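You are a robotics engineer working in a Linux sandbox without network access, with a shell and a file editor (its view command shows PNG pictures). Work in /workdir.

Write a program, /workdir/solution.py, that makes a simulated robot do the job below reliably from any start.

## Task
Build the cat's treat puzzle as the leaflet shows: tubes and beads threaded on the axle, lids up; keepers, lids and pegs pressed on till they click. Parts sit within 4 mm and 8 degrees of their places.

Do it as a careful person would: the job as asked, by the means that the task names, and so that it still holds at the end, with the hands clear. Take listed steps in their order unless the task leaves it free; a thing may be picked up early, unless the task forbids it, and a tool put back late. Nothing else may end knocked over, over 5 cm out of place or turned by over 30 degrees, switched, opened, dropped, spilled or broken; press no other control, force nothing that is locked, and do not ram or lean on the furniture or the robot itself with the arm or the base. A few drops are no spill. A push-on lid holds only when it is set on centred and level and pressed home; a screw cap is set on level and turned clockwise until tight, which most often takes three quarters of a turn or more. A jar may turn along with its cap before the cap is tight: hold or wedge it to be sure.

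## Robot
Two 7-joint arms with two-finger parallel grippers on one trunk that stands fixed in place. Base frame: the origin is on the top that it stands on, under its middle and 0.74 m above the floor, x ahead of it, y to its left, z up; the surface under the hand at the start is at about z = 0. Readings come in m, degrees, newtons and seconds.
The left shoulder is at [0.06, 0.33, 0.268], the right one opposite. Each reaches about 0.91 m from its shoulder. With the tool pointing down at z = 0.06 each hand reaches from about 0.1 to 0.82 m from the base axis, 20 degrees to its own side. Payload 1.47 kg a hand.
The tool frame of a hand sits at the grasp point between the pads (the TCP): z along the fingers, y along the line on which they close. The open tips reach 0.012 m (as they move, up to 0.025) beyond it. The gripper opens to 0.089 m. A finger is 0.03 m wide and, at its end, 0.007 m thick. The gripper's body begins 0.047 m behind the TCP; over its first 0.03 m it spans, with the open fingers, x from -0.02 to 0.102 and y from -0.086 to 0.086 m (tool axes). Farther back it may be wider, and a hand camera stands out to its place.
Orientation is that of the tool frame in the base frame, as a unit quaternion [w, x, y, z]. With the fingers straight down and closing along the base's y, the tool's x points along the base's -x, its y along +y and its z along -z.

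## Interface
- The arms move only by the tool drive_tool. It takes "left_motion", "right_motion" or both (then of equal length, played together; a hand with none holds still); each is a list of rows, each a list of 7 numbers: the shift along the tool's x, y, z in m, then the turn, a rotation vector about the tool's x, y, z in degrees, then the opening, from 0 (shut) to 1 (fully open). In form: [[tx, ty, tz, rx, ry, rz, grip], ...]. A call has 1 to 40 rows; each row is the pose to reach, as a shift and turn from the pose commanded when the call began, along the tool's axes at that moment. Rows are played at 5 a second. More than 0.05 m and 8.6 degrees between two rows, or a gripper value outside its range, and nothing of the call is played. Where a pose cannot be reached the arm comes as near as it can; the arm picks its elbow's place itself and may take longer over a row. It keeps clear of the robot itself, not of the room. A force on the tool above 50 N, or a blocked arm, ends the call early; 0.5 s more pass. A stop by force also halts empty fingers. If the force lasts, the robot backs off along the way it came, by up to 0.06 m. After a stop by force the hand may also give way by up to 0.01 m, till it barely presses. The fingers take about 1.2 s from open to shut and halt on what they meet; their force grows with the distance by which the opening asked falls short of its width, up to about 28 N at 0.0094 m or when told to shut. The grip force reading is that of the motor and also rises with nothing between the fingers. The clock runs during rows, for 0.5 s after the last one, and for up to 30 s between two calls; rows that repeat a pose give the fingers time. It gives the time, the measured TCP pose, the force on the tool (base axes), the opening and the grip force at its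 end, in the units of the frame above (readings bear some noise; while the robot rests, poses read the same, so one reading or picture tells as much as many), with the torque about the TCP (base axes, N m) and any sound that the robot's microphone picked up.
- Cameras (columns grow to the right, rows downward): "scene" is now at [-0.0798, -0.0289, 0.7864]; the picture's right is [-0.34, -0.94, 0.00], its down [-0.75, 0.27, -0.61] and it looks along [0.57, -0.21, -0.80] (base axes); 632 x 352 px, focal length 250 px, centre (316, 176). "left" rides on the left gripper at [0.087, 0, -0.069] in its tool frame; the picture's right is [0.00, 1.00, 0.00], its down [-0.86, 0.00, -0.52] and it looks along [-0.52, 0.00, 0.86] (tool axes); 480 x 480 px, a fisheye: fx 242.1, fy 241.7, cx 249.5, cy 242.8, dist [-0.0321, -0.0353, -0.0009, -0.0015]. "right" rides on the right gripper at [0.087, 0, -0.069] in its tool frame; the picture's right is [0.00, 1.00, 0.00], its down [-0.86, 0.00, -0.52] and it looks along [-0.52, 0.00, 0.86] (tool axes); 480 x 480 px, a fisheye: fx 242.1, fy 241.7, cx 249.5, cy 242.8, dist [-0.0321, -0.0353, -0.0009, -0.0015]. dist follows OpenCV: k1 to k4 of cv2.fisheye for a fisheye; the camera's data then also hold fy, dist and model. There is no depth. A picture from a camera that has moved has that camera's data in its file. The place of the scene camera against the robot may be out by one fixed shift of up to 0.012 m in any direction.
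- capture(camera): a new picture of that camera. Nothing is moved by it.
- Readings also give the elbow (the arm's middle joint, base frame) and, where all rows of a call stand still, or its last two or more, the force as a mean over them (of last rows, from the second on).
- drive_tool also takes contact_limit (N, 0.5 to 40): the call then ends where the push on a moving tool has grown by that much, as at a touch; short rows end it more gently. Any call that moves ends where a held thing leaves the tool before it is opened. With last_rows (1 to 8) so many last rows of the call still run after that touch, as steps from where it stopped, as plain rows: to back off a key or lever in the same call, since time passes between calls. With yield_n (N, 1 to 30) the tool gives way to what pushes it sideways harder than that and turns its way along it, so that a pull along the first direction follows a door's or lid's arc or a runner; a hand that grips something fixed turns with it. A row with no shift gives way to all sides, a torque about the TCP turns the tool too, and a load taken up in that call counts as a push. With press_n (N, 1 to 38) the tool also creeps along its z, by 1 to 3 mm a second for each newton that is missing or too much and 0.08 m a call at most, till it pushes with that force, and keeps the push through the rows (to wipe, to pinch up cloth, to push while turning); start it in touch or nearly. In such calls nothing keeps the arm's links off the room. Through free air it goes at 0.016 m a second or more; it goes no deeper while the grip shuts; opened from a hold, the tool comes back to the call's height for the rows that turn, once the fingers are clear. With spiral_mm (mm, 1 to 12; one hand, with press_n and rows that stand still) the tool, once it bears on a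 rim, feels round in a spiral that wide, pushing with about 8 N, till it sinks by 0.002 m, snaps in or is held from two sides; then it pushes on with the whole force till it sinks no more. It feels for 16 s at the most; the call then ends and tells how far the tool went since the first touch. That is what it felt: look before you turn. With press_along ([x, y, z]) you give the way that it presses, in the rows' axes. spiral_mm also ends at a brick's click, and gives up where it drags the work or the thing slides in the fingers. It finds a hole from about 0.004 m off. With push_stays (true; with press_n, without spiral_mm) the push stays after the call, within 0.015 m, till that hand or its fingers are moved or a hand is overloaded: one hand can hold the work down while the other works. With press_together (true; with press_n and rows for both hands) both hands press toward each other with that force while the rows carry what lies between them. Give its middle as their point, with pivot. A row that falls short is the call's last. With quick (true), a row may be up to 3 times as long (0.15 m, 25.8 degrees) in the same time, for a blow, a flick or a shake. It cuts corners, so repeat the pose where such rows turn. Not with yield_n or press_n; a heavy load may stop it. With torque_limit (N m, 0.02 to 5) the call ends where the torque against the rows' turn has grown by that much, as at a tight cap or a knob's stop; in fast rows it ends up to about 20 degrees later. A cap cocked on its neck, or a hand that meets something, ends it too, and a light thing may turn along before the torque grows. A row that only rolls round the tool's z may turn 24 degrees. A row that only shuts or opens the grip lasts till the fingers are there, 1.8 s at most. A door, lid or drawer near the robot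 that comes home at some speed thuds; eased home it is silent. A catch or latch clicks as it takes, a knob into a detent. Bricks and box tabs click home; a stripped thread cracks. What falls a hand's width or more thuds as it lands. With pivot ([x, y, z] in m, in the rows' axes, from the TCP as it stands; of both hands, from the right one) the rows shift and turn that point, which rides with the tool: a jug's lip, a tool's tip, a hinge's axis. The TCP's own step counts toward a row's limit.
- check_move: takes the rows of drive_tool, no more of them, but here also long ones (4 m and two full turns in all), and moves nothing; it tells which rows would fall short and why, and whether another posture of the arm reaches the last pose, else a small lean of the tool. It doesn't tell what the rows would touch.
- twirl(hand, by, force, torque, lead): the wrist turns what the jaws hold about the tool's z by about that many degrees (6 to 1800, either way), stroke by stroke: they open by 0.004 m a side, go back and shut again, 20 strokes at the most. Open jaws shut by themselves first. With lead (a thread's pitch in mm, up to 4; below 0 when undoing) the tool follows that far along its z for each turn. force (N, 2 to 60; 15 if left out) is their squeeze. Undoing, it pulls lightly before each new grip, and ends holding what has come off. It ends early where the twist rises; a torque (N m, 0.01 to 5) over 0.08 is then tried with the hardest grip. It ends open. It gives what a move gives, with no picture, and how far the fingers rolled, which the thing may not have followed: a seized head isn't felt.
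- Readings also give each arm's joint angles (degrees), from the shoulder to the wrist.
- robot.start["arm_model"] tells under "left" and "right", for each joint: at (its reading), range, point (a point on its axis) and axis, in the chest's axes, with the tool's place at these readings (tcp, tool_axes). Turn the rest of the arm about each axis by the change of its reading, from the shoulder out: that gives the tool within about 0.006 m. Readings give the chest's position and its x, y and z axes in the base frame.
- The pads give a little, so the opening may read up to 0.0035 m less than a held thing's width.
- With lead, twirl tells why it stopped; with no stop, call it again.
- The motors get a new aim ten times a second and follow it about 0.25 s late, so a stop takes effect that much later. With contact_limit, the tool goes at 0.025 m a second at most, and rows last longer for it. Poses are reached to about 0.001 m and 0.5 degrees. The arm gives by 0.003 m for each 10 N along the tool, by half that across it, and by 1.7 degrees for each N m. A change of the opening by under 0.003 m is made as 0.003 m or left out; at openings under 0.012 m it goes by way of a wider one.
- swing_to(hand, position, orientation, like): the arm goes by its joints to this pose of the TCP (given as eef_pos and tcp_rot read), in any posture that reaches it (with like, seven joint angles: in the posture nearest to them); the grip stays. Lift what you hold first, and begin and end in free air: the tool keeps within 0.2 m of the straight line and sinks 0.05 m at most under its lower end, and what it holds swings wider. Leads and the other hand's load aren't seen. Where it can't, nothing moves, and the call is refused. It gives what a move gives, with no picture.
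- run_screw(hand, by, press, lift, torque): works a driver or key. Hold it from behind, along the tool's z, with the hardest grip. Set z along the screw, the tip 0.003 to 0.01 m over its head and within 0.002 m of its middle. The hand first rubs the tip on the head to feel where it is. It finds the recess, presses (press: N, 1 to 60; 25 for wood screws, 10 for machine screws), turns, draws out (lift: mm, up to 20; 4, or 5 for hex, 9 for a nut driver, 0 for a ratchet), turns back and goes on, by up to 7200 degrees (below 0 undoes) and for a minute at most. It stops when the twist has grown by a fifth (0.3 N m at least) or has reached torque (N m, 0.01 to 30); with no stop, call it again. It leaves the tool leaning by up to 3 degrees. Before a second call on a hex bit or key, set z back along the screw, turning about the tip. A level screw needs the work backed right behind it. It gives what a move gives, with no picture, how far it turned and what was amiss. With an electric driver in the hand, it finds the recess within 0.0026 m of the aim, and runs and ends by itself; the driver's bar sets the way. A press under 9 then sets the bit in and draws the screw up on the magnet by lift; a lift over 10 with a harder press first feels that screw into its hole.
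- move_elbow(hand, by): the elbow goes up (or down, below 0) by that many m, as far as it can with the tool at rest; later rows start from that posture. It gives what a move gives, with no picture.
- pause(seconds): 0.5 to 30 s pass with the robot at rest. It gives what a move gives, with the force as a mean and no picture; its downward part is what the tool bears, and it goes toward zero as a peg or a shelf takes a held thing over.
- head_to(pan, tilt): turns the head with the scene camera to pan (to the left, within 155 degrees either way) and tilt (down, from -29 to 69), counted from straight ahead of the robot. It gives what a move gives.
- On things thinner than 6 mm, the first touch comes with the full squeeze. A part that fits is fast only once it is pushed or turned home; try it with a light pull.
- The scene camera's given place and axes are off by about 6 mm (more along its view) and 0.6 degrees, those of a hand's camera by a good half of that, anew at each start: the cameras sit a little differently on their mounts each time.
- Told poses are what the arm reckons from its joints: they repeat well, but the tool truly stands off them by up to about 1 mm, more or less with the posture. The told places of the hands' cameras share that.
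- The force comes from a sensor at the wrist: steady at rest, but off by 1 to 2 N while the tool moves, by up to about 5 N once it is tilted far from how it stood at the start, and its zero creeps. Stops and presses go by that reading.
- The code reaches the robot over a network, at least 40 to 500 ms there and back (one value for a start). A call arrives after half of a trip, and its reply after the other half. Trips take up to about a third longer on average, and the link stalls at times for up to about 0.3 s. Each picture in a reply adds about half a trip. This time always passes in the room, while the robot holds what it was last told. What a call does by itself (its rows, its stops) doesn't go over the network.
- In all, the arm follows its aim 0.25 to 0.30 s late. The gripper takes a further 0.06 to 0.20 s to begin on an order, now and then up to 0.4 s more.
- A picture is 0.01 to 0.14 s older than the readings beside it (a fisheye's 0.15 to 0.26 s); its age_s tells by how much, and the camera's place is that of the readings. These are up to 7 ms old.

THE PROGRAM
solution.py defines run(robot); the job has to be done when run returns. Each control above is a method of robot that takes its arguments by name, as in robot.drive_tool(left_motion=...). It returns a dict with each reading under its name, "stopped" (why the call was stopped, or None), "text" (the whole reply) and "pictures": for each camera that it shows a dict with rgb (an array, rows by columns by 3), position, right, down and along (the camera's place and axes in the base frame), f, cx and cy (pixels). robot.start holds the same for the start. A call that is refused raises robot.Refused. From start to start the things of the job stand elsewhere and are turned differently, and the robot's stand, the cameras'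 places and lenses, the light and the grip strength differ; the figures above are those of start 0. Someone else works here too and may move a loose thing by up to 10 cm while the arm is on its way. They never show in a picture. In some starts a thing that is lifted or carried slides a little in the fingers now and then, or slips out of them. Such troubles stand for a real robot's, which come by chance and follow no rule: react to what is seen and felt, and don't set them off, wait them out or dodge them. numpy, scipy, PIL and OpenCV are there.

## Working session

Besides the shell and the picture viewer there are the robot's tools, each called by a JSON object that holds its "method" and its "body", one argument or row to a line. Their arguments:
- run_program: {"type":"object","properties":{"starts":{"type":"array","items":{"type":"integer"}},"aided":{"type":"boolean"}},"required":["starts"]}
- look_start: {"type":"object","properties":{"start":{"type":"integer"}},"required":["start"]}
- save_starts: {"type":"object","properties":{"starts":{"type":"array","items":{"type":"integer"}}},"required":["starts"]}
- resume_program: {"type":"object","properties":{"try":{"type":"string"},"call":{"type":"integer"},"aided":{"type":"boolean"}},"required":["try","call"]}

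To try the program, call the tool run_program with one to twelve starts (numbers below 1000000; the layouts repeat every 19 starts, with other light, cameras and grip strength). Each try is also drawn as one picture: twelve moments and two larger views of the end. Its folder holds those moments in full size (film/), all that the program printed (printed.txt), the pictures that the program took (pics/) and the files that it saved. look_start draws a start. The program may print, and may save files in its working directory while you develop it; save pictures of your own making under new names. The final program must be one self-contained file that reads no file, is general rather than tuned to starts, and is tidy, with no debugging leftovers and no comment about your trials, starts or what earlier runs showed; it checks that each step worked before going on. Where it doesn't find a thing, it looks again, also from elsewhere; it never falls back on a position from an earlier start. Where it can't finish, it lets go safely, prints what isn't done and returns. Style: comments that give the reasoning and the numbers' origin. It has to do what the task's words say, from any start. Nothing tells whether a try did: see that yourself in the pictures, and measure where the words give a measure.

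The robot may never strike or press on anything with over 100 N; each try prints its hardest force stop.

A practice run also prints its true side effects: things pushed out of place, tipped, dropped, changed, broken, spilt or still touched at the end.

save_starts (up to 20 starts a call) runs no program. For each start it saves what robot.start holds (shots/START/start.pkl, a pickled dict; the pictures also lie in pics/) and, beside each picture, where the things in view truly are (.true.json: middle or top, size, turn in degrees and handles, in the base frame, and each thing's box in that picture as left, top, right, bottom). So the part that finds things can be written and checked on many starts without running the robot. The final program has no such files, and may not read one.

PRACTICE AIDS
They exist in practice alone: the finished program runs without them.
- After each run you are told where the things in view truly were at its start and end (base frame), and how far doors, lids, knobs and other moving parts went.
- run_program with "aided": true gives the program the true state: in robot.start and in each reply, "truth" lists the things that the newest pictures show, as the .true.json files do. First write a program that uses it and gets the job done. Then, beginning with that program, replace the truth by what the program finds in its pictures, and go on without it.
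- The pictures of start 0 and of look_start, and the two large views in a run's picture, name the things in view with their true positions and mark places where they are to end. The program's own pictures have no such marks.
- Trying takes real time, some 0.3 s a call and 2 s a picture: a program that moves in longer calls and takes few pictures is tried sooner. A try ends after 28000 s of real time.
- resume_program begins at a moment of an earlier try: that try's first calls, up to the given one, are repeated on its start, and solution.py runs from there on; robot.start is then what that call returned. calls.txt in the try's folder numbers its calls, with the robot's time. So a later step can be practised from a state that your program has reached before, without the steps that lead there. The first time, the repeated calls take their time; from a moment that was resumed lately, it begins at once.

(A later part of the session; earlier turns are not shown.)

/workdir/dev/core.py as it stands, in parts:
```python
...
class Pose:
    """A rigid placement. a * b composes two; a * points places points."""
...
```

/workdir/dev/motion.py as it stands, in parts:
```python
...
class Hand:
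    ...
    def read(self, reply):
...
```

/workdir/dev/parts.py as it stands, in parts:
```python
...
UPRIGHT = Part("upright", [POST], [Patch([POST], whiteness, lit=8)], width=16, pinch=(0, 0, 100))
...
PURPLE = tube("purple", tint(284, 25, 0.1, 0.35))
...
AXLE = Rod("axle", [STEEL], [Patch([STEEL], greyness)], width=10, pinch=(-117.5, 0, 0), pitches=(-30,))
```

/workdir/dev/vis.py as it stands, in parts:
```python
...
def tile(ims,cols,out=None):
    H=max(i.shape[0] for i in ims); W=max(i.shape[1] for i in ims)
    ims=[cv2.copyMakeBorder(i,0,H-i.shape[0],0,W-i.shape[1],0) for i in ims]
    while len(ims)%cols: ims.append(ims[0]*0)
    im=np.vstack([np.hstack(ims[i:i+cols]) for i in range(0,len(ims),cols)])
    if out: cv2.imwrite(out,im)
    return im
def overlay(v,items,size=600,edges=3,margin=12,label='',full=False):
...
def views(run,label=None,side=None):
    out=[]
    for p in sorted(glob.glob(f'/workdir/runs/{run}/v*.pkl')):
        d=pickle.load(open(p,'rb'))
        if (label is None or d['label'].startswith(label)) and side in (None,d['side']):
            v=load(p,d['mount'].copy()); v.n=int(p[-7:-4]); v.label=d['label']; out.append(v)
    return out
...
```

View /workdir/v/b.png

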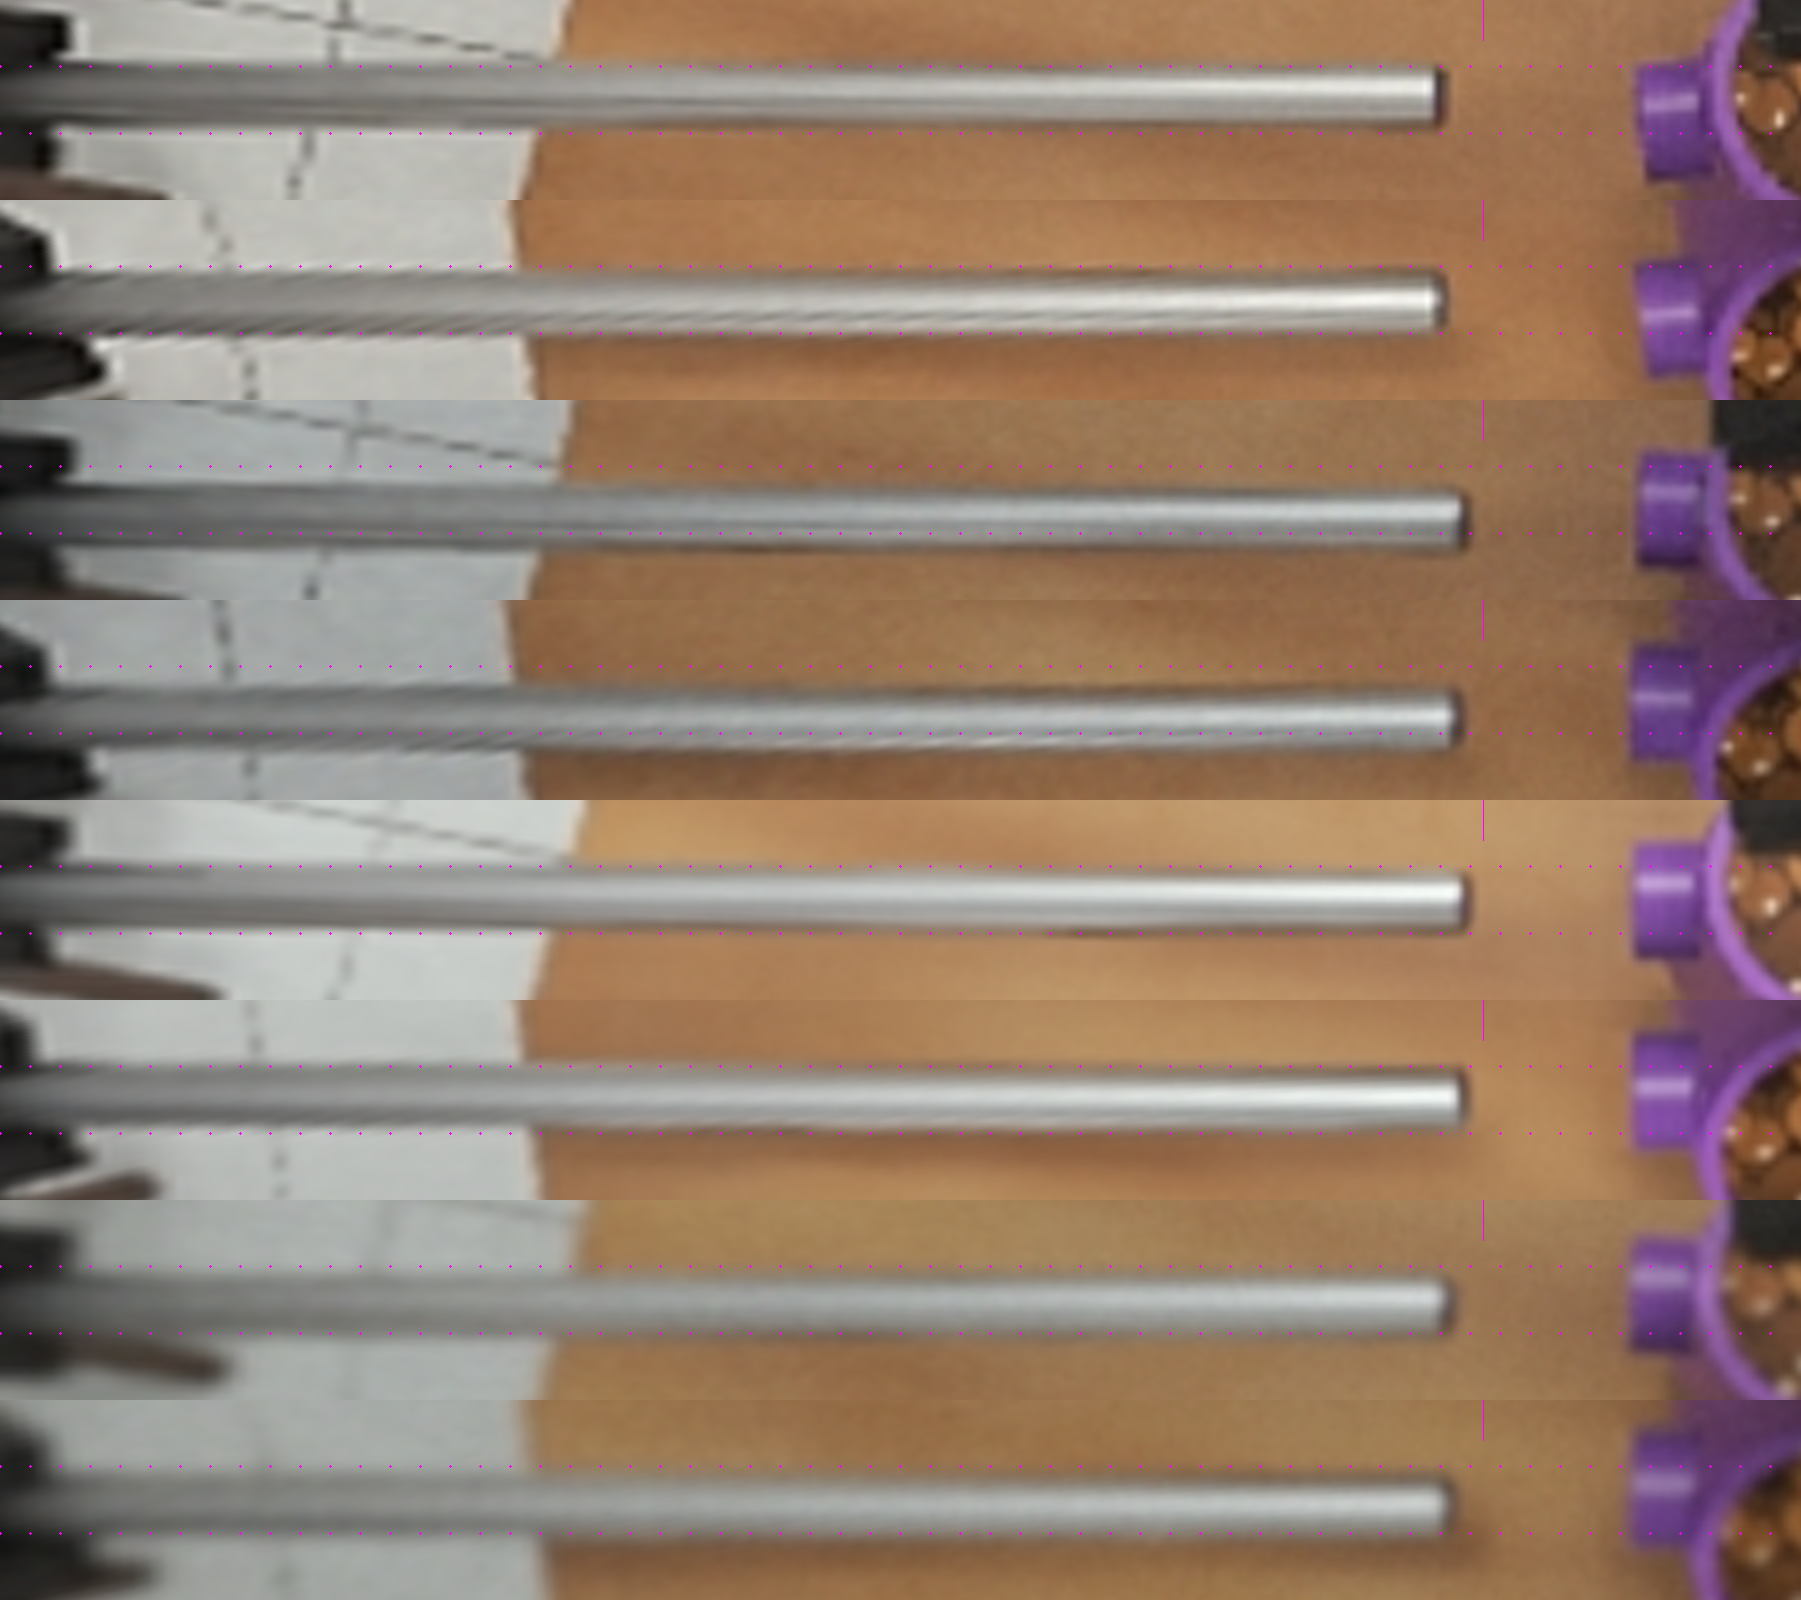

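```bash
cd /workdir/dev; cat > /tmp/e.py <<'E'
exec(open('/workdir/dev/vis.py').read())
ims=[]
for run in('011_start5','011_start14','011_start15'):
    v=views(run,'thread<')[0]
    a=[t for t in v.d['things'] if t[0]=='axle'][0]; t=[t for t in v.d['things'] if t[0]=='purple tube'][0]
    ims.append(overlay(v,[(AXLE.patches[0],Pose(a[1],a[2])),(PURPLE.patches[0],Pose(t[1],t[2]))],640,3,label=f'{run} {v.n}',full=True))
for run in('011_start5','011_start14','011_start15'):
    v=views(run,'carry_over')[1]
    t=[t for t in v.d['things'] if t[0]=='upright']; t=max(t,key=lambda t:t[1][2])
    ims.append(overlay(v,[(UPRIGHT.patches[0],Pose(t[1],t[2]))],640,3,label=f'{run} {v.n}',margin=40))
tile(ims,3,'/workdir/v/b.png')
E
python /tmp/e.py; grep steer /workdir/runs/011_start14/log.txt | cut -c1-130 | head -48
```

```text
   237 c120      steer [345.2 209.3  56.2] lag [0.1 0.3 0.8] F [-0.3  0.4 -0.1] M [-0.8 -0.5 -0.2] FL [-0.2  0.  -0.5]
   238 c121      steer [345.8 212.2  56. ] lag [-1.3  2.4  1. ] F [ 0.7 -4.2 -0.2] M [ 0.  -0.3 -0.2] FL [-1.2  4.8 -0.5]
   240 c122      steer [344.9 209.5  56.5] lag [0.4 0.1 0.5] F [ 0.4 -1.1 -0.3] M [0.  0.1 0. ] FL [-0.6  1.3 -0.6]
   241 c123      steer [343.8 209.5  56.5] lag [-0.2 -0.2  0.5] F [ 0.7 -1.  -0.5] M [-0.3  0.1 -0.2] FL [-1.   1.5 -0.6]
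   242 c124      steer [343.6 211.8  56. ] lag [-0.9  2.4  1. ] F [ 1.5 -5.2 -0.1] M [ 0.6  0.1 -0.2] FL [-1.9  5.4 -0.7]
   244 c125      steer [343.3 209.3  56.5] lag [0.3 0.  0.5] F [ 1.  -0.9 -0.1] M [-0.4  0.5  0. ] FL [-0.8  1.2 -0.5]
   245 c126      steer [344.1 209.2  58.4] lag [0.4 0.3 0.2] F [ 0.1  0.3 -0.5] M [-0.6  0.1  0. ] FL [-0.2  0.2 -0.4]
   247 c127      steer [344.7 211.8  57.4] lag [-1.1  2.6  1.2] F [ 0.9 -4.7  0.2] M [ 0.4 -0.2 -0.2] FL [-1.2  4.9 -0.8]
   248 c128      steer [344.3 209.5  58.4] lag [ 0.2 -0.   0.2] F [ 0.4 -0.8 -0.4] M [-0.2  0.3 -0.1] FL [-0.3  1.  -0.4]
   249 c129      steer [346.2 209.5  58. ] lag [0.  0.3 0.6] F [ 0.   0.1 -0.7] M [-0.4  0.   0. ] FL [-0.2  0.4 -0.4]
   251 c130      steer [346.8 212.3  57.6] lag [-1.4  2.4  1. ] F [ 0.9 -4.6  0. ] M [ 0.1 -0.2 -0.2] FL [-1.2  4.8 -0.5]
   252 c131      steer [346.2 209.4  58.2] lag [0.  0.4 0.4] F [ 0.3  0.1 -0.4] M [-0.6  0.1  0. ] FL [-0.2  0.4 -0.5]
   253 c132      steer [347.  209.6  56.7] lag [0.1 0.3 0.3] F [ 0.2 -0.1 -0.1] M [-0.2  0.2  0. ] FL [-0.2  0.1 -0.5]
   255 c133      steer [347.9 212.4  56.3] lag [-1.6  2.5  0.7] F [ 0.9 -5.2 -0.3] M [0.9 0.  0.1] FL [-1.3  5.1 -0.5]
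   256 c134      steer [347.  209.7  56.6] lag [0.1 0.2 0.4] F [ 0.7 -0.4  0.2] M [-0.9  0.9  0.3] FL [-0.4  0.9 -0.4]
   257 c135      steer [346.2 209.6  56.3] lag [0.  0.2 0.1] F [ 1.2 -0.7  0.2] M [-0.7  0.8  0.2] FL [-0.9  1.3 -0.5]
   259 c136      steer [346.9 212.2  56. ] lag [-1.5  2.5  0.4] F [ 1.7 -5.   1.1] M [-0.1  0.7  0.2] FL [-1.6  5.2 -0.6]
   260 c137      steer [346.  209.7  56. ] lag [0.2 0.1 0.4] F [ 0.6 -0.7  0.3] M [-0.5  0.3  0. ] FL [-0.8  1.  -0.5]
   261 c138      steer [344.4 209.5  56. ] lag [ 0.1 -0.   0.4] F [ 1.1 -0.7  0.2] M [-0.6  0.6  0.1] FL [-0.9  1.1 -0.4]
   263 c139      steer [345.  212.   56.1] lag [-1.4  2.4  0.3] F [ 1.4 -5.6  1.5] M [ 0.3  0.6 -0.1] FL [-1.6  5.1 -0.4]
   264 c140      steer [344.3 209.1  56.2] lag [0.2 0.4 0.2] F [ 0.3 -1.2  0.2] M [ 0.4  0.1 -0.1] FL [-0.7  0.9 -0.5]
   265 c141      steer [341.8 208.7  56.8] lag [-0.   0.3  0.2] F [ 0.4 -0.2 -0.3] M [-0.1  0.4  0. ] FL [-0.4  0.4 -0.5]
   267 c142      steer [342.3 211.7  56.3] lag [-1.4  2.2  0.7] F [ 1.3 -4.8 -0.5] M [0.7 0.5 0. ] FL [-1.2  5.  -0.8]
   268 c143      steer [341.9 208.8  56.1] lag [-0.1  0.2  0.9] F [ 0.6 -0.8  0.1] M [-0.4  0.5  0. ] FL [-0.5  1.1 -0.7]
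   269 c144      steer [341.8 208.9  58.2] lag [0.5 0.2 0.6] F [-0.1 -0.4 -0.3] M [-0.3 -0.2 -0.2] FL [-0.4  0.7 -0.3]
   271 c145      steer [342.4 211.5  57.4] lag [-1.   2.5  1.4] F [ 1.1 -4.9  0.2] M [ 0.   0.1 -0.6] FL [-1.2  5.  -0.4]
   272 c146      steer [342.2 209.   58.2] lag [0.1 0.1 0.6] F [ 0.4 -1.4 -0.3] M [-0.6  0.4  0. ] FL [-0.3  1.8 -0.4]
   273 c147      steer [343.6 209.3  59.8] lag [-0.   0.   0.3] F [ 0.  -1.7 -0.7] M [-0.2  0.1 -0.1] FL [ 0.   1.8 -0.1]
   275 c148      steer [344.1 211.5  58.7] lag [-1.4  2.8  1.4] F [ 1.1 -5.6  0. ] M [ 0.2  0.3 -0.4] FL [-0.9  5.6 -0.4]
   276 c149      steer [343.7 209.3  59.7] lag [-0.1  0.   0.4] F [ 0.3 -1.6 -0.5] M [-0.7  0.3  0.1] FL [-0.2  2.  -0.1]
   277 c150      steer [344.8 209.5  60. ] lag [0.6 0.1 0.6] F [ 0.2 -1.8 -0.4] M [-0.2  0.5  0.1] FL [ 0.   1.9 -0.2]
   279 c151      steer [346.  212.2  59.4] lag [-1.5  2.4  1.2] F [ 0.8 -5.6 -0.3] M [-0.1  0.1 -0.3] FL [-0.9  5.9 -0.4]
   280 c152      steer [345.  209.5  60.1] lag [0.4 0.1 0.5] F [-0.1 -1.  -0.7] M [-0.9  0.  -0.1] FL [-0.2  1.6  0. ]
   282 c153      steer [347.  210.   59.8] lag [ 0.1 -0.   0.3] F [-0.1  0.3 -0.5] M [-0.4 -0.2 -0.2] FL [-0.4  0.  -0.4]
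   283 c154      steer [346.4 214.8  59.5] lag [-0.1  0.1  0.6] F [0.1 0.2 0.2] M [-0.2  0.  -0.1] FL [-0.4 -0.3 -0.8]
   284 c155      steer [345.6 217.1  59.3] lag [0.2 0.2 0.8] F [0.1 0.2 0.2] M [-0.3  0.   0. ] FL [-0.3 -0.1 -0.7]
   285 c156      steer [345.2 219.4  59.2] lag [0.2 0.4 0.9] F [0.2 0.1 0. ] M [-0.1  0.1  0. ] FL [-0.3 -0.1 -0.7]
   287 c157      steer [344.4 227.8  59.4] lag [-0.3 -0.3  0.7] F [ 0.5  0.2 -0.1] M [-0.4  0.7  0.2] FL [-0.3  0.  -0.3]
   288 c158      steer [342.9 235.   59.6] lag [0.  0.3 0.5] F [ 0.1  0.2 -0.3] M [-0.3  0.1  0. ] FL [-0.2  0.1 -0.4]
   290 c159      steer [341.3 243.2  59.4] lag [ 0.3 -0.2  0.7] F [ 0.   0.3 -0.1] M [-0.6  0.   0. ] FL [-0.4  0.  -0.4]
   291 c160      steer [340.5 250.4  59. ] lag [-0.2  0.3  1. ] F [ 0.1  0.2 -0.4] M [-0.3  0.  -0.1] FL [-0.4 -0.1 -0.6]
   292 c161      steer [339.2 258.8  59.4] lag [-0.3 -0.4  0.5] F [ 0.4  0.  -0.3] M [-0.1  0.5  0.1] FL [-0.3  0.  -0.4]
   294 c162      steer [337.9 266.1  59. ] lag [-0.2  0.1  0.8] F [ 0.2  0.1 -0.2] M [-0.3  0.2  0. ] FL [-0.4  0.  -0.5]
   295 c163      steer [336.2 273.5  58.7] lag [0.2 0.4 1.1] F [ 0.  -0.2 -0.2] M [ 0.1  0.  -0.1] FL [-0.3 -0.1 -0.4]
   297 c164      steer [335.1 281.5  58.9] lag [-0.1  0.1  0.8] F [-0.1  0.5 -0.5] M [-0.7 -0.2 -0.1] FL [-0.3 -0.1 -0.4]
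   298 c165      steer [334.1 288.9  58.7] lag [-0.4  0.4  0.9] F [-0.2  0.3 -0.2] M [-0.5 -0.2 -0.1] FL [-0.3 -0.1 -0.5]
   300 c166      steer [332.6 296.8  58.1] lag [-0.3  0.2  1.4] F [-0.3  0.1 -0.3] M [-0.1 -0.3 -0.1] FL [-0.1  0.  -0.4]
   301 c167      steer [331.2 304.4  58.7] lag [-0.3  0.3  0.7] F [ 0.3  0.3 -0.3] M [-0.7  0.6  0.2] FL [ 0.   0.  -0.2]
```

View /workdir/v/b.png

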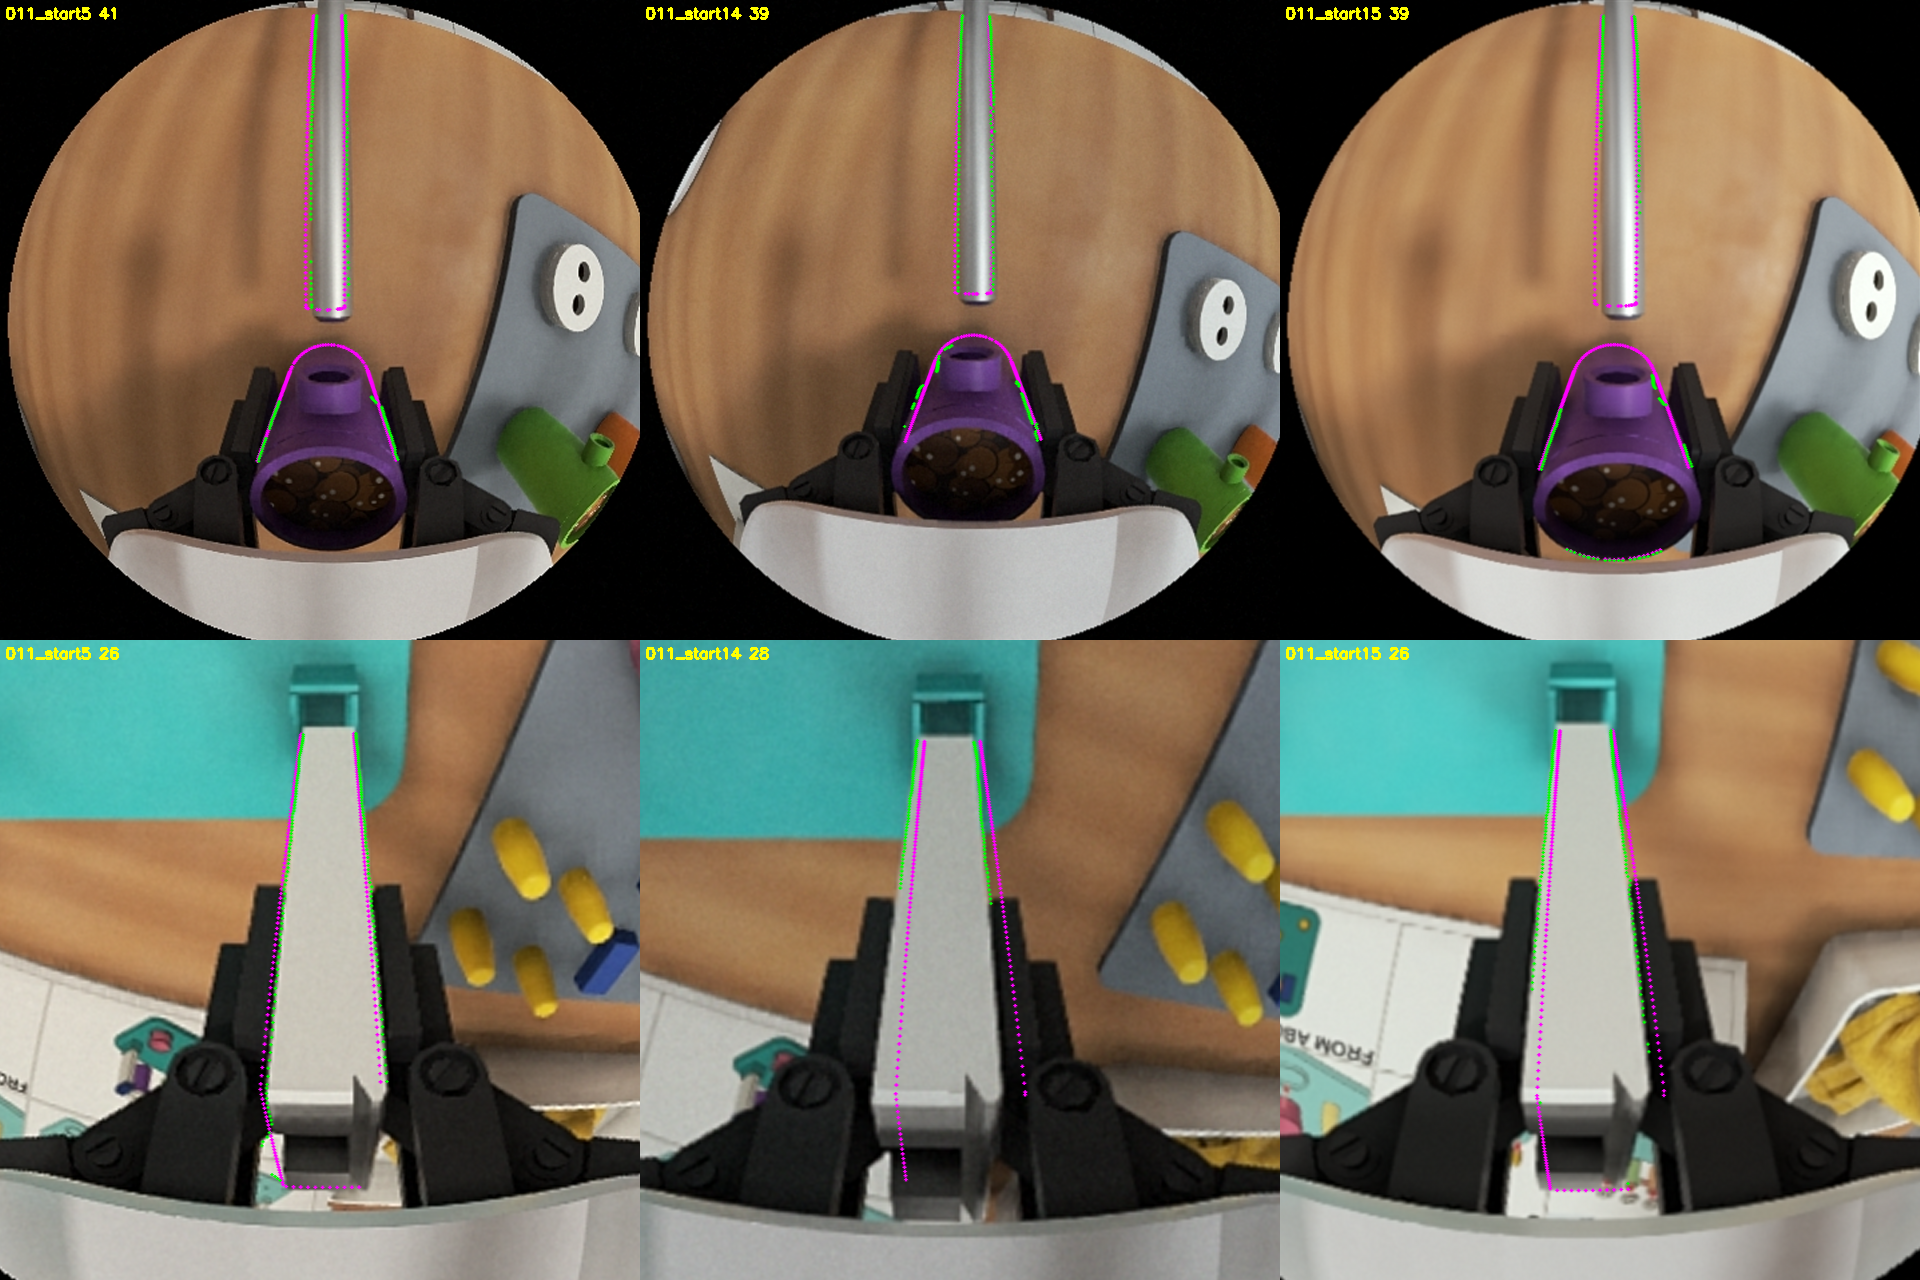

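```bash
cd /workdir/dev; wc -l *.py; cat core.py
```

```text
   364 core.py
   243 core_old.py
    94 dbg.py
    13 e1.py
    33 e2.py
    35 e3.py
    28 e4.py
   114 e5.py
     4 ed.py
    58 fake.py
     4 hook.py
   637 job.py
    25 kin.py
    39 lib0.py
    13 mont.py
   193 motion.py
   102 parts.py
     8 t1.py
    28 t2.py
    23 t3.py
    23 t4.py
    20 t5.py
     7 t6.py
    17 t7.py
    27 t8.py
    16 t9.py
    61 vis.py
  2229 total
import numpy as np
import cv2
from scipy.spatial import ConvexHull
from scipy.spatial.transform import Rotation

MM = 0.001
X, Y, Z = np.eye(3)


# ---------------------------------------------------------------- geometry

def turn(axis, degrees):
    return Rotation.from_rotvec(np.asarray(axis) * np.radians(degrees)).as_matrix()


def nearest_rotation(m):
    u, _, v = np.linalg.svd(m)
    return u @ v


def wrap(degrees, period=360.0):
    return (degrees + period / 2) % period - period / 2


def unit(v):
    return v / np.linalg.norm(v, axis=-1, keepdims=True)


class Pose:
    """A rigid placement. a * b composes two; a * points places points."""

    def __init__(self, p=(0, 0, 0), R=np.eye(3)):
        self.p, self.R = np.array(p, float), np.array(R, float)

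    def __mul__(self, other):
        if isinstance(other, Pose):
            return Pose(self.p + self.R @ other.p, self.R @ other.R)
        return np.asarray(other, float) @ self.R.T + self.p

    def inverse(self):
        return Pose(-self.R.T @ self.p, self.R.T)

    def shifted(self, by):
        return Pose(self.p + by, self.R)

    def nudged(self, six):
        """Shifted and turned (rotation vector, radians) in its own axes."""
        return self * Pose(six[:3], Rotation.from_rotvec(six[3:]).as_matrix())

    @property
    def yaw(self):
        return np.degrees(np.arctan2(self.R[1, 0], self.R[0, 0]))

    @property
    def tilt(self):
        return np.degrees(np.arccos(np.clip(self.R[2, 2], -1, 1)))


def standing(p, yaw=0.0):
    return Pose(p, turn(Z, yaw))


class Solid:
    """A convex piece of a part, from its corner points in mm."""

    def __init__(self, corners):
        self.corners = np.array(corners, float) * MM
        hull = ConvexHull(self.corners)
        self.faces = hull.equations
        self.planes = np.unique(self.faces.round(7), axis=0)
        edges = [(i, j, *np.delete(hull.simplices[i], k))
                 for i, beside in enumerate(hull.neighbors) for k, j in enumerate(beside)
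                 if i < j and self.faces[i, :3] @ self.faces[j, :3] < 0.99999]
        self.edges = np.array(edges)
        self.skin = np.vstack([np.linspace(a, b, int(np.linalg.norm(b - a) / 0.006) + 2)
                               for a, b in self.corners[self.edges[:, 2:]]])

    def rim(self, eye, spacing):
        """Points on the outline as seen from eye, and the way out of it at each."""
        facing = self.faces[:, :3] @ eye + self.faces[:, 3] > 0
        edges = self.edges[facing[self.edges[:, 0]] != facing[self.edges[:, 1]]]
        a, b = self.corners[edges[:, 2]], self.corners[edges[:, 3]]
        out = unit(np.cross(a - eye, b - a))
        out *= np.sign(((a - self.corners.mean(0)) * out).sum(1))[:, None]
        length = np.linalg.norm(b - a, axis=1)
        end = np.cumsum(length)
        at = np.arange(spacing / 2, length.sum(), spacing)
        i = np.searchsorted(end, at)
        return b[i] + (a - b)[i] * ((end[i] - at) / length[i])[:, None], out[i]

    def blocks(self, eye, points, reach=np.inf):
        """Which lines of sight from eye through points meet the solid (reach 1: before the point)."""
        height = self.planes[:, :3] @ eye + self.planes[:, 3]
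        rate = (points - eye) @ self.planes[:, :3].T + 1e-12
        t = -height / rate
        enter = np.where(rate < 0, t, 0).max(1, initial=0)
        leave = np.where(rate > 0, t, reach).min(1, initial=reach)
        return enter < leave

    def distance(self, points):
        """How far the points lie outside the solid, at least; below 0 inside it."""
        return (points @ self.planes[:, :3].T + self.planes[:, 3]).max(-1)


def box(x, y, z):
    return Solid([(a, b, c) for a in x for b in y for c in z])


def lathe(profile, axis=2, at=(0, 0, 0)):
    """A round solid from (place along the axis, radius) pairs."""
    a = np.radians(np.arange(0, 360, 10))
    rings = np.vstack([np.c_[r * np.cos(a), r * np.sin(a), np.full(len(a), h)] for h, r in profile])
    return Solid(np.roll(rings, axis - 2, axis=1) + at)


def slab(x, y, profile):
    """A plate with rounded corners, centred at plus and minus x and y, from (height, radius) pairs."""
    a = np.radians(np.linspace(0, 90, 10))
    return Solid([(i * (x + r * c), j * (y + r * s), h)
                  for c, s in zip(np.cos(a), np.sin(a)) for i in (-1, 1) for j in (-1, 1) for h, r in profile])


# ---------------------------------------------------------------- pictures

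class View:
    """A hand camera's fisheye picture. mount corrects the camera's told place."""

    def __init__(self, picture, mount):
        self.rgb = picture["rgb"].astype(np.float32)
        axes = np.array([picture["right"], picture["down"], picture["along"]]).T
        self.told = Pose(picture["position"], nearest_rotation(axes))
        self.focal = np.array([picture["f"], picture["fy"]])
        self.centre = np.array([picture["cx"], picture["cy"]])
        self.lens = np.r_[picture["dist"][::-1], 1.0]
        self.mount = mount
        self.screens = []

    @property
    def eye(self):
        return self.told.nudged(self.mount)

    def project(self, points, eye=None):
        q = (eye or self.eye).inverse() * points
        side = np.hypot(q[..., 0], q[..., 1]) + 1e-12
        angle = np.minimum(np.arctan2(side, q[..., 2]), 1.4)
        return q[..., :2] * (angle * np.polyval(self.lens, angle ** 2) / side)[..., None] * self.focal + self.centre

    def rays(self, pixels):
        q = (np.asarray(pixels, float) - self.centre) / self.focal
        bent = np.hypot(q[..., 0], q[..., 1]) + 1e-12
        angle = bent
        for _ in range(10):
            angle = bent / np.polyval(self.lens, np.minimum(angle, 1.4) ** 2)
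        return np.concatenate([q * (np.sin(angle) / bent)[..., None], np.cos(angle)[..., None]], -1) @ self.eye.R.T

    def at_height(self, pixels, z):
        rays, eye = self.rays(pixels), self.eye.p
        return eye + rays * ((z - eye[2]) / np.minimum(rays[..., 2], -1e-3))[..., None]

    def sample(self, pixels):
        p = pixels.astype(np.float32).reshape(len(pixels), -1, 2)
        return cv2.remap(self.rgb, p[..., 0], p[..., 1], cv2.INTER_LINEAR).reshape(*pixels.shape[:-1], 3)

    def shows(self, points, patch):
        """Which points lie inside the picture's circle, and not behind the hand or a part of another kind."""
        eye = self.eye
        pixels = self.project(points, eye)
        shown = (np.linalg.norm(pixels - self.centre, axis=1) < 232) & (abs(pixels - 239.5) < 235).all(1)
        for solids, pose, patches in self.screens:
            back = pose.inverse()
            for solid in () if patch in patches else solids:
                shown &= ~solid.blocks(back * eye.p, back * points, 1.0)
        return shown


def hsv(rgb):
    h = cv2.cvtColor(rgb.reshape(-1, 1, 3) / np.float32(255), cv2.COLOR_RGB2HSV).reshape(rgb.shape)
    return h[..., 0], h[..., 1], h[..., 2]


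def ramp(x, low, high):
    return np.clip((x - low) / (high - low), 0, 1)


def tint(hue, spread, pale, deep):
    """A soft test for a colour: hue within spread degrees, saturation from pale (0) to deep (1), not black."""
    def test(rgb):
        h, s, v = hsv(rgb)
        return ramp(abs(wrap(h - hue)), spread + 5, spread - 5) * ramp(s, pale, deep) * ramp(v, 0.05, 0.11)
    return test


def whiteness(rgb):
    """Rises by 1 from the grey mat to white plastic, which is about 1.7 times as bright in any light."""
    return np.log(np.maximum(rgb.min(-1), 50)) / np.log(1.7)


def pinkness(rgb):
    """Red and blue against green, which a warm or cold light hardly changes."""
    r, g, b = np.moveaxis(rgb + 5, -1, 0)
    return ramp(np.log(r * b / g ** 2), -0.15, 0.45)


def darkness(rgb):
    return -np.log(np.maximum(rgb.max(-1), 15))


def greyness(rgb):
    """Rises by about 1 from the wooden top to steel, whatever the colour of the light."""
    return np.log((rgb[..., 2] + 10) / (rgb[..., 0] + 10)) / 0.6


class Patch:
    """Solids that stand out in a picture by a colour. Their outline is trusted only above the height lit
    and where the solids in covers don't hide it."""

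    def __init__(self, solids, colour, lit=-np.inf, covers=()):
        self.solids, self.colour, self.lit, self.covers = solids, colour, lit * MM, covers
        self.corners = np.vstack([solid.corners for solid in solids])
        self.middle = (self.corners.min(0) + self.corners.max(0)) / 2

    def outline(self, view, pose):
        """Points of the outline in the part's frame, their pixels and the outward normals there."""
        eye = pose.inverse() * view.eye.p
        spacing = 2.5 * np.linalg.norm(eye - self.middle) / view.focal[0]
        points, outs = [], []
        for solid in self.solids:
            p, out = solid.rim(eye, spacing)
            free = p[:, 2] > self.lit
            for other in self.solids:
                if other is not solid:
                    free &= ~other.blocks(eye, p + out * spacing * 0.4)
            for other in self.covers:
                free &= ~other.blocks(eye, p, 1.0)
            points.append(p[free])
            outs.append(out[free])
        points, outs = np.vstack(points), np.vstack(outs)
        shown = view.shows(pose * points, self)
        points, outs = points[shown], outs[shown]
        pixels = view.project(pose * points)
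        along = view.project(pose * (points + 1e-4 * unit(np.cross(points - eye, outs)))) - pixels
        normals = unit(along[:, ::-1] * (1, -1))
        normals *= np.sign(((view.project(pose * (points + 1e-4 * outs)) - pixels) * normals).sum(1))[:, None]
        return points, pixels, normals

    def edges(self, view, pose, reach):
        """Where the picture shows the outline, searched reach pixels to either side of the model's."""
        points, pixels, normals = self.outline(view, pose)
        if not len(points):
            return points, pixels, normals, 0
        steps = np.arange(-reach - 4, reach + 4.1, 0.5)
        line = pixels[:, None] + normals[:, None] * steps[:, None]
        aside = normals[:, None, ::-1] * (0.8, -0.8)
        strip = (view.sample(line - aside) + view.sample(line) + view.sample(line + aside)) / 3
        window = np.lib.stride_tricks.sliding_window_view
        own = window(self.colour(strip), 17, axis=1)
        colours = window(strip, 17, axis=1)
        change = np.linalg.norm(colours[..., 5:8].mean(-1) - colours[..., 9:12].mean(-1), axis=-1)
        drop = own[..., 3:7].mean(-1) - own[..., 10:14].mean(-1)
        merit = drop * np.sqrt(change) * (1 - 0.4 * (steps[8:-8] / reach) ** 2)
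        rows, best = np.arange(len(points)), merit.argmax(1)
        # Blur mixes the colours of both sides; the edge lies where the mix is even.
        profile = colours[rows, best]
        inner, outer = profile[..., 3:6].mean(-1), profile[..., 11:14].mean(-1)
        span = inner - outer
        share = ((profile[..., 5:12] - outer[..., None]) * span[..., None]).sum(1) / ((span ** 2).sum(1)[:, None] + 1)
        offset = steps[8:-8][best] + 0.5 * np.clip(share, -0.2, 1.2).sum(1) - 1.75
        seen = (drop[rows, best] > 0.3) & (np.linalg.norm(span, axis=1) > 12)
        return points[seen], (pixels + normals * offset[:, None])[seen], normals[seen], len(points)


def fit(arrange, count, reaches):
    """Lay outlines on the pictures' edges. arrange(u) gives (patch, view, pose) triples for count unknowns,
    each scaled so that 1 is a likely error. Returns u and the share of the outlines that then lies on edges."""
    u = np.zeros(count)
    for reach in reaches:
        found = [patch.edges(view, pose, reach) for patch, view, pose in arrange(u)]

        def misses(u):
            return np.concatenate([((view.project(pose * points) - pixels) * normals).sum(1)
                                   for (_, view, pose), (points, pixels, normals, _) in zip(arrange(u), found)])
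        for _ in range(4):
            miss = misses(u)
            rates = np.array([misses(u + 1e-3 * e) - miss for e in np.eye(count)]) / 1e-3
            weighted = rates / (1 + (4 * miss / reach) ** 2)
            # Errors of 0.3 px that run alike along an edge: all points together count as some 30.
            doubt = 0.3 ** 2 * max(len(miss) / 30, 1)
            u = u - np.linalg.solve(weighted @ rates.T + doubt * np.eye(count), weighted @ miss + doubt * u)
    return u, (abs(misses(u)) < 1).sum() / max(sum(edges[3] for edges in found), 12)


def refine(patches, views, pose, slack, frame=None, reaches=(7, 3, 2)):
    """The pose that fits best and how well. slack: likely errors in mm and degrees along and about
    the axes of frame, by default the room's axes at the part's middle."""
    frame = frame or Pose(pose * patches[0].middle)
    ways = np.diag(np.r_[np.multiply(slack[:3], MM), np.radians(slack[3:])])[np.flatnonzero(slack)]
    within = frame.inverse() * pose

    def placed(u):
        return frame.nudged(u @ ways) * within

    def arrange(u):
        there = placed(u)
        return [(patch, view, there) for view in views for patch in patches]
    u, match = fit(arrange, len(ways), reaches)
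    return placed(u), match


def search(patch, views, around, radius, shapes, count):
    """The count likeliest places within radius of around. shapes are poses at x = y = 0 to be tried.
    A place is likely where the part's colour fills its level cuts and stops outside them on all four sides."""
    size = np.linalg.norm(np.ptp(patch.corners, axis=0))
    cell = np.clip(size / 50, 0.0015, 0.003)

    def grid(half, z):
        line = np.arange(-round(half / cell), round(half / cell) + 1) * cell
        return np.stack(np.broadcast_arrays(line[:, None], line, z), -1)
    middle = np.r_[around[:2], 0]
    places = grid(radius + size / 2, 0) + middle
    layers, best, choice = {}, np.full(places.shape[:2], -np.inf), np.zeros(places.shape[:2], int)
    for k, shape in enumerate(shapes):
        heights = (shape * np.maximum(patch.corners, (-1, -1, patch.lit)))[:, 2]
        contrasts = []
        for z in np.unique((heights.min() + np.ptp(heights) * np.array([0.2, 0.5, 0.8])).round(3)):
            if z not in layers:
                layers[z] = np.min([patch.colour(view.sample(view.project(places + z * Z))) for view in views], 0)
            cut = grid(size / 2 + 3 * cell, z)
            inside = np.any([solid.distance(shape.inverse() * cut) < 0 for solid in patch.solids], 0).astype(np.uint8)
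            if inside.any():
                beside = cv2.dilate(inside, np.ones((5, 5))) > inside
                level = cut[..., :2] @ turn(Z, shape.yaw)[:2, :2]
                a, b = np.moveaxis(level / (abs(level[inside > 0]).max(0) + cell), -1, 0)
                sides = [beside & side for side in (a >= abs(b), -a >= abs(b), b > abs(a), -b > abs(a))]
                contrasts.append([cv2.filter2D(layers[z], -1, inside / inside.sum() - side / max(side.sum(), 1))
                                  for side in sides])
        score = 1 - np.exp(-3 * np.mean(contrasts, 0)).mean(0)
        choice[score > best] = k
        best = np.maximum(best, score)
    peaks = (best == cv2.dilate(best, np.ones((9, 9)))) & (best > 0.1) & (np.linalg.norm(places - middle, axis=-1) < radius)
    order = np.argsort(-best[peaks])[:count]
    return [shapes[k].shifted(p) for k, p in zip(choice[peaks][order], places[peaks][order])]


def trace(views, around, radius, yaws, cell):
    """The axle by its highlight, a bright line 235 mm long at the height of around.
    Returns its pose and how well the line shows (about 1 for the axle)."""
    length, flank = int(0.235 / cell) | 1, round(0.0075 / cell)
    along = np.arange(-round(radius / cell) - length // 2, round(radius / cell) + length // 2 + 1) * cell
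    across = np.arange(-round(radius / cell) - flank, round(radius / cell) + flank + 1) * cell
    level = np.stack(np.broadcast_arrays(along, across[:, None], 0.0), -1)
    best = None, -np.inf
    for yaw in yaws:
        places = standing(around, yaw) * level
        ridges = []
        for view in views:
            bright = cv2.blur(whiteness(view.sample(view.project(places))), (3, int(0.004 / cell) | 1))
            ridges.append(bright[flank:-flank] - np.maximum(bright[2 * flank:], bright[:-2 * flank]))
        # The cap keeps the brightest stretch from outvoting the dimmer ends; the near end, to be gripped, counts most.
        ridge = np.tanh(np.maximum(np.min(ridges, 0), 0) / 0.35)
        score = cv2.filter2D(ridge, -1, np.linspace(1.3, 0.7, length)[None] / length)[:, length // 2:-(length // 2)]
        i, j = np.unravel_index(score.argmax(), score.shape)
        if score[i, j] > best[1]:
            best = standing(places[i + flank, j + length // 2], yaw), score[i, j]
    return best[0], min(best[1] / 0.7, 1.5)
```

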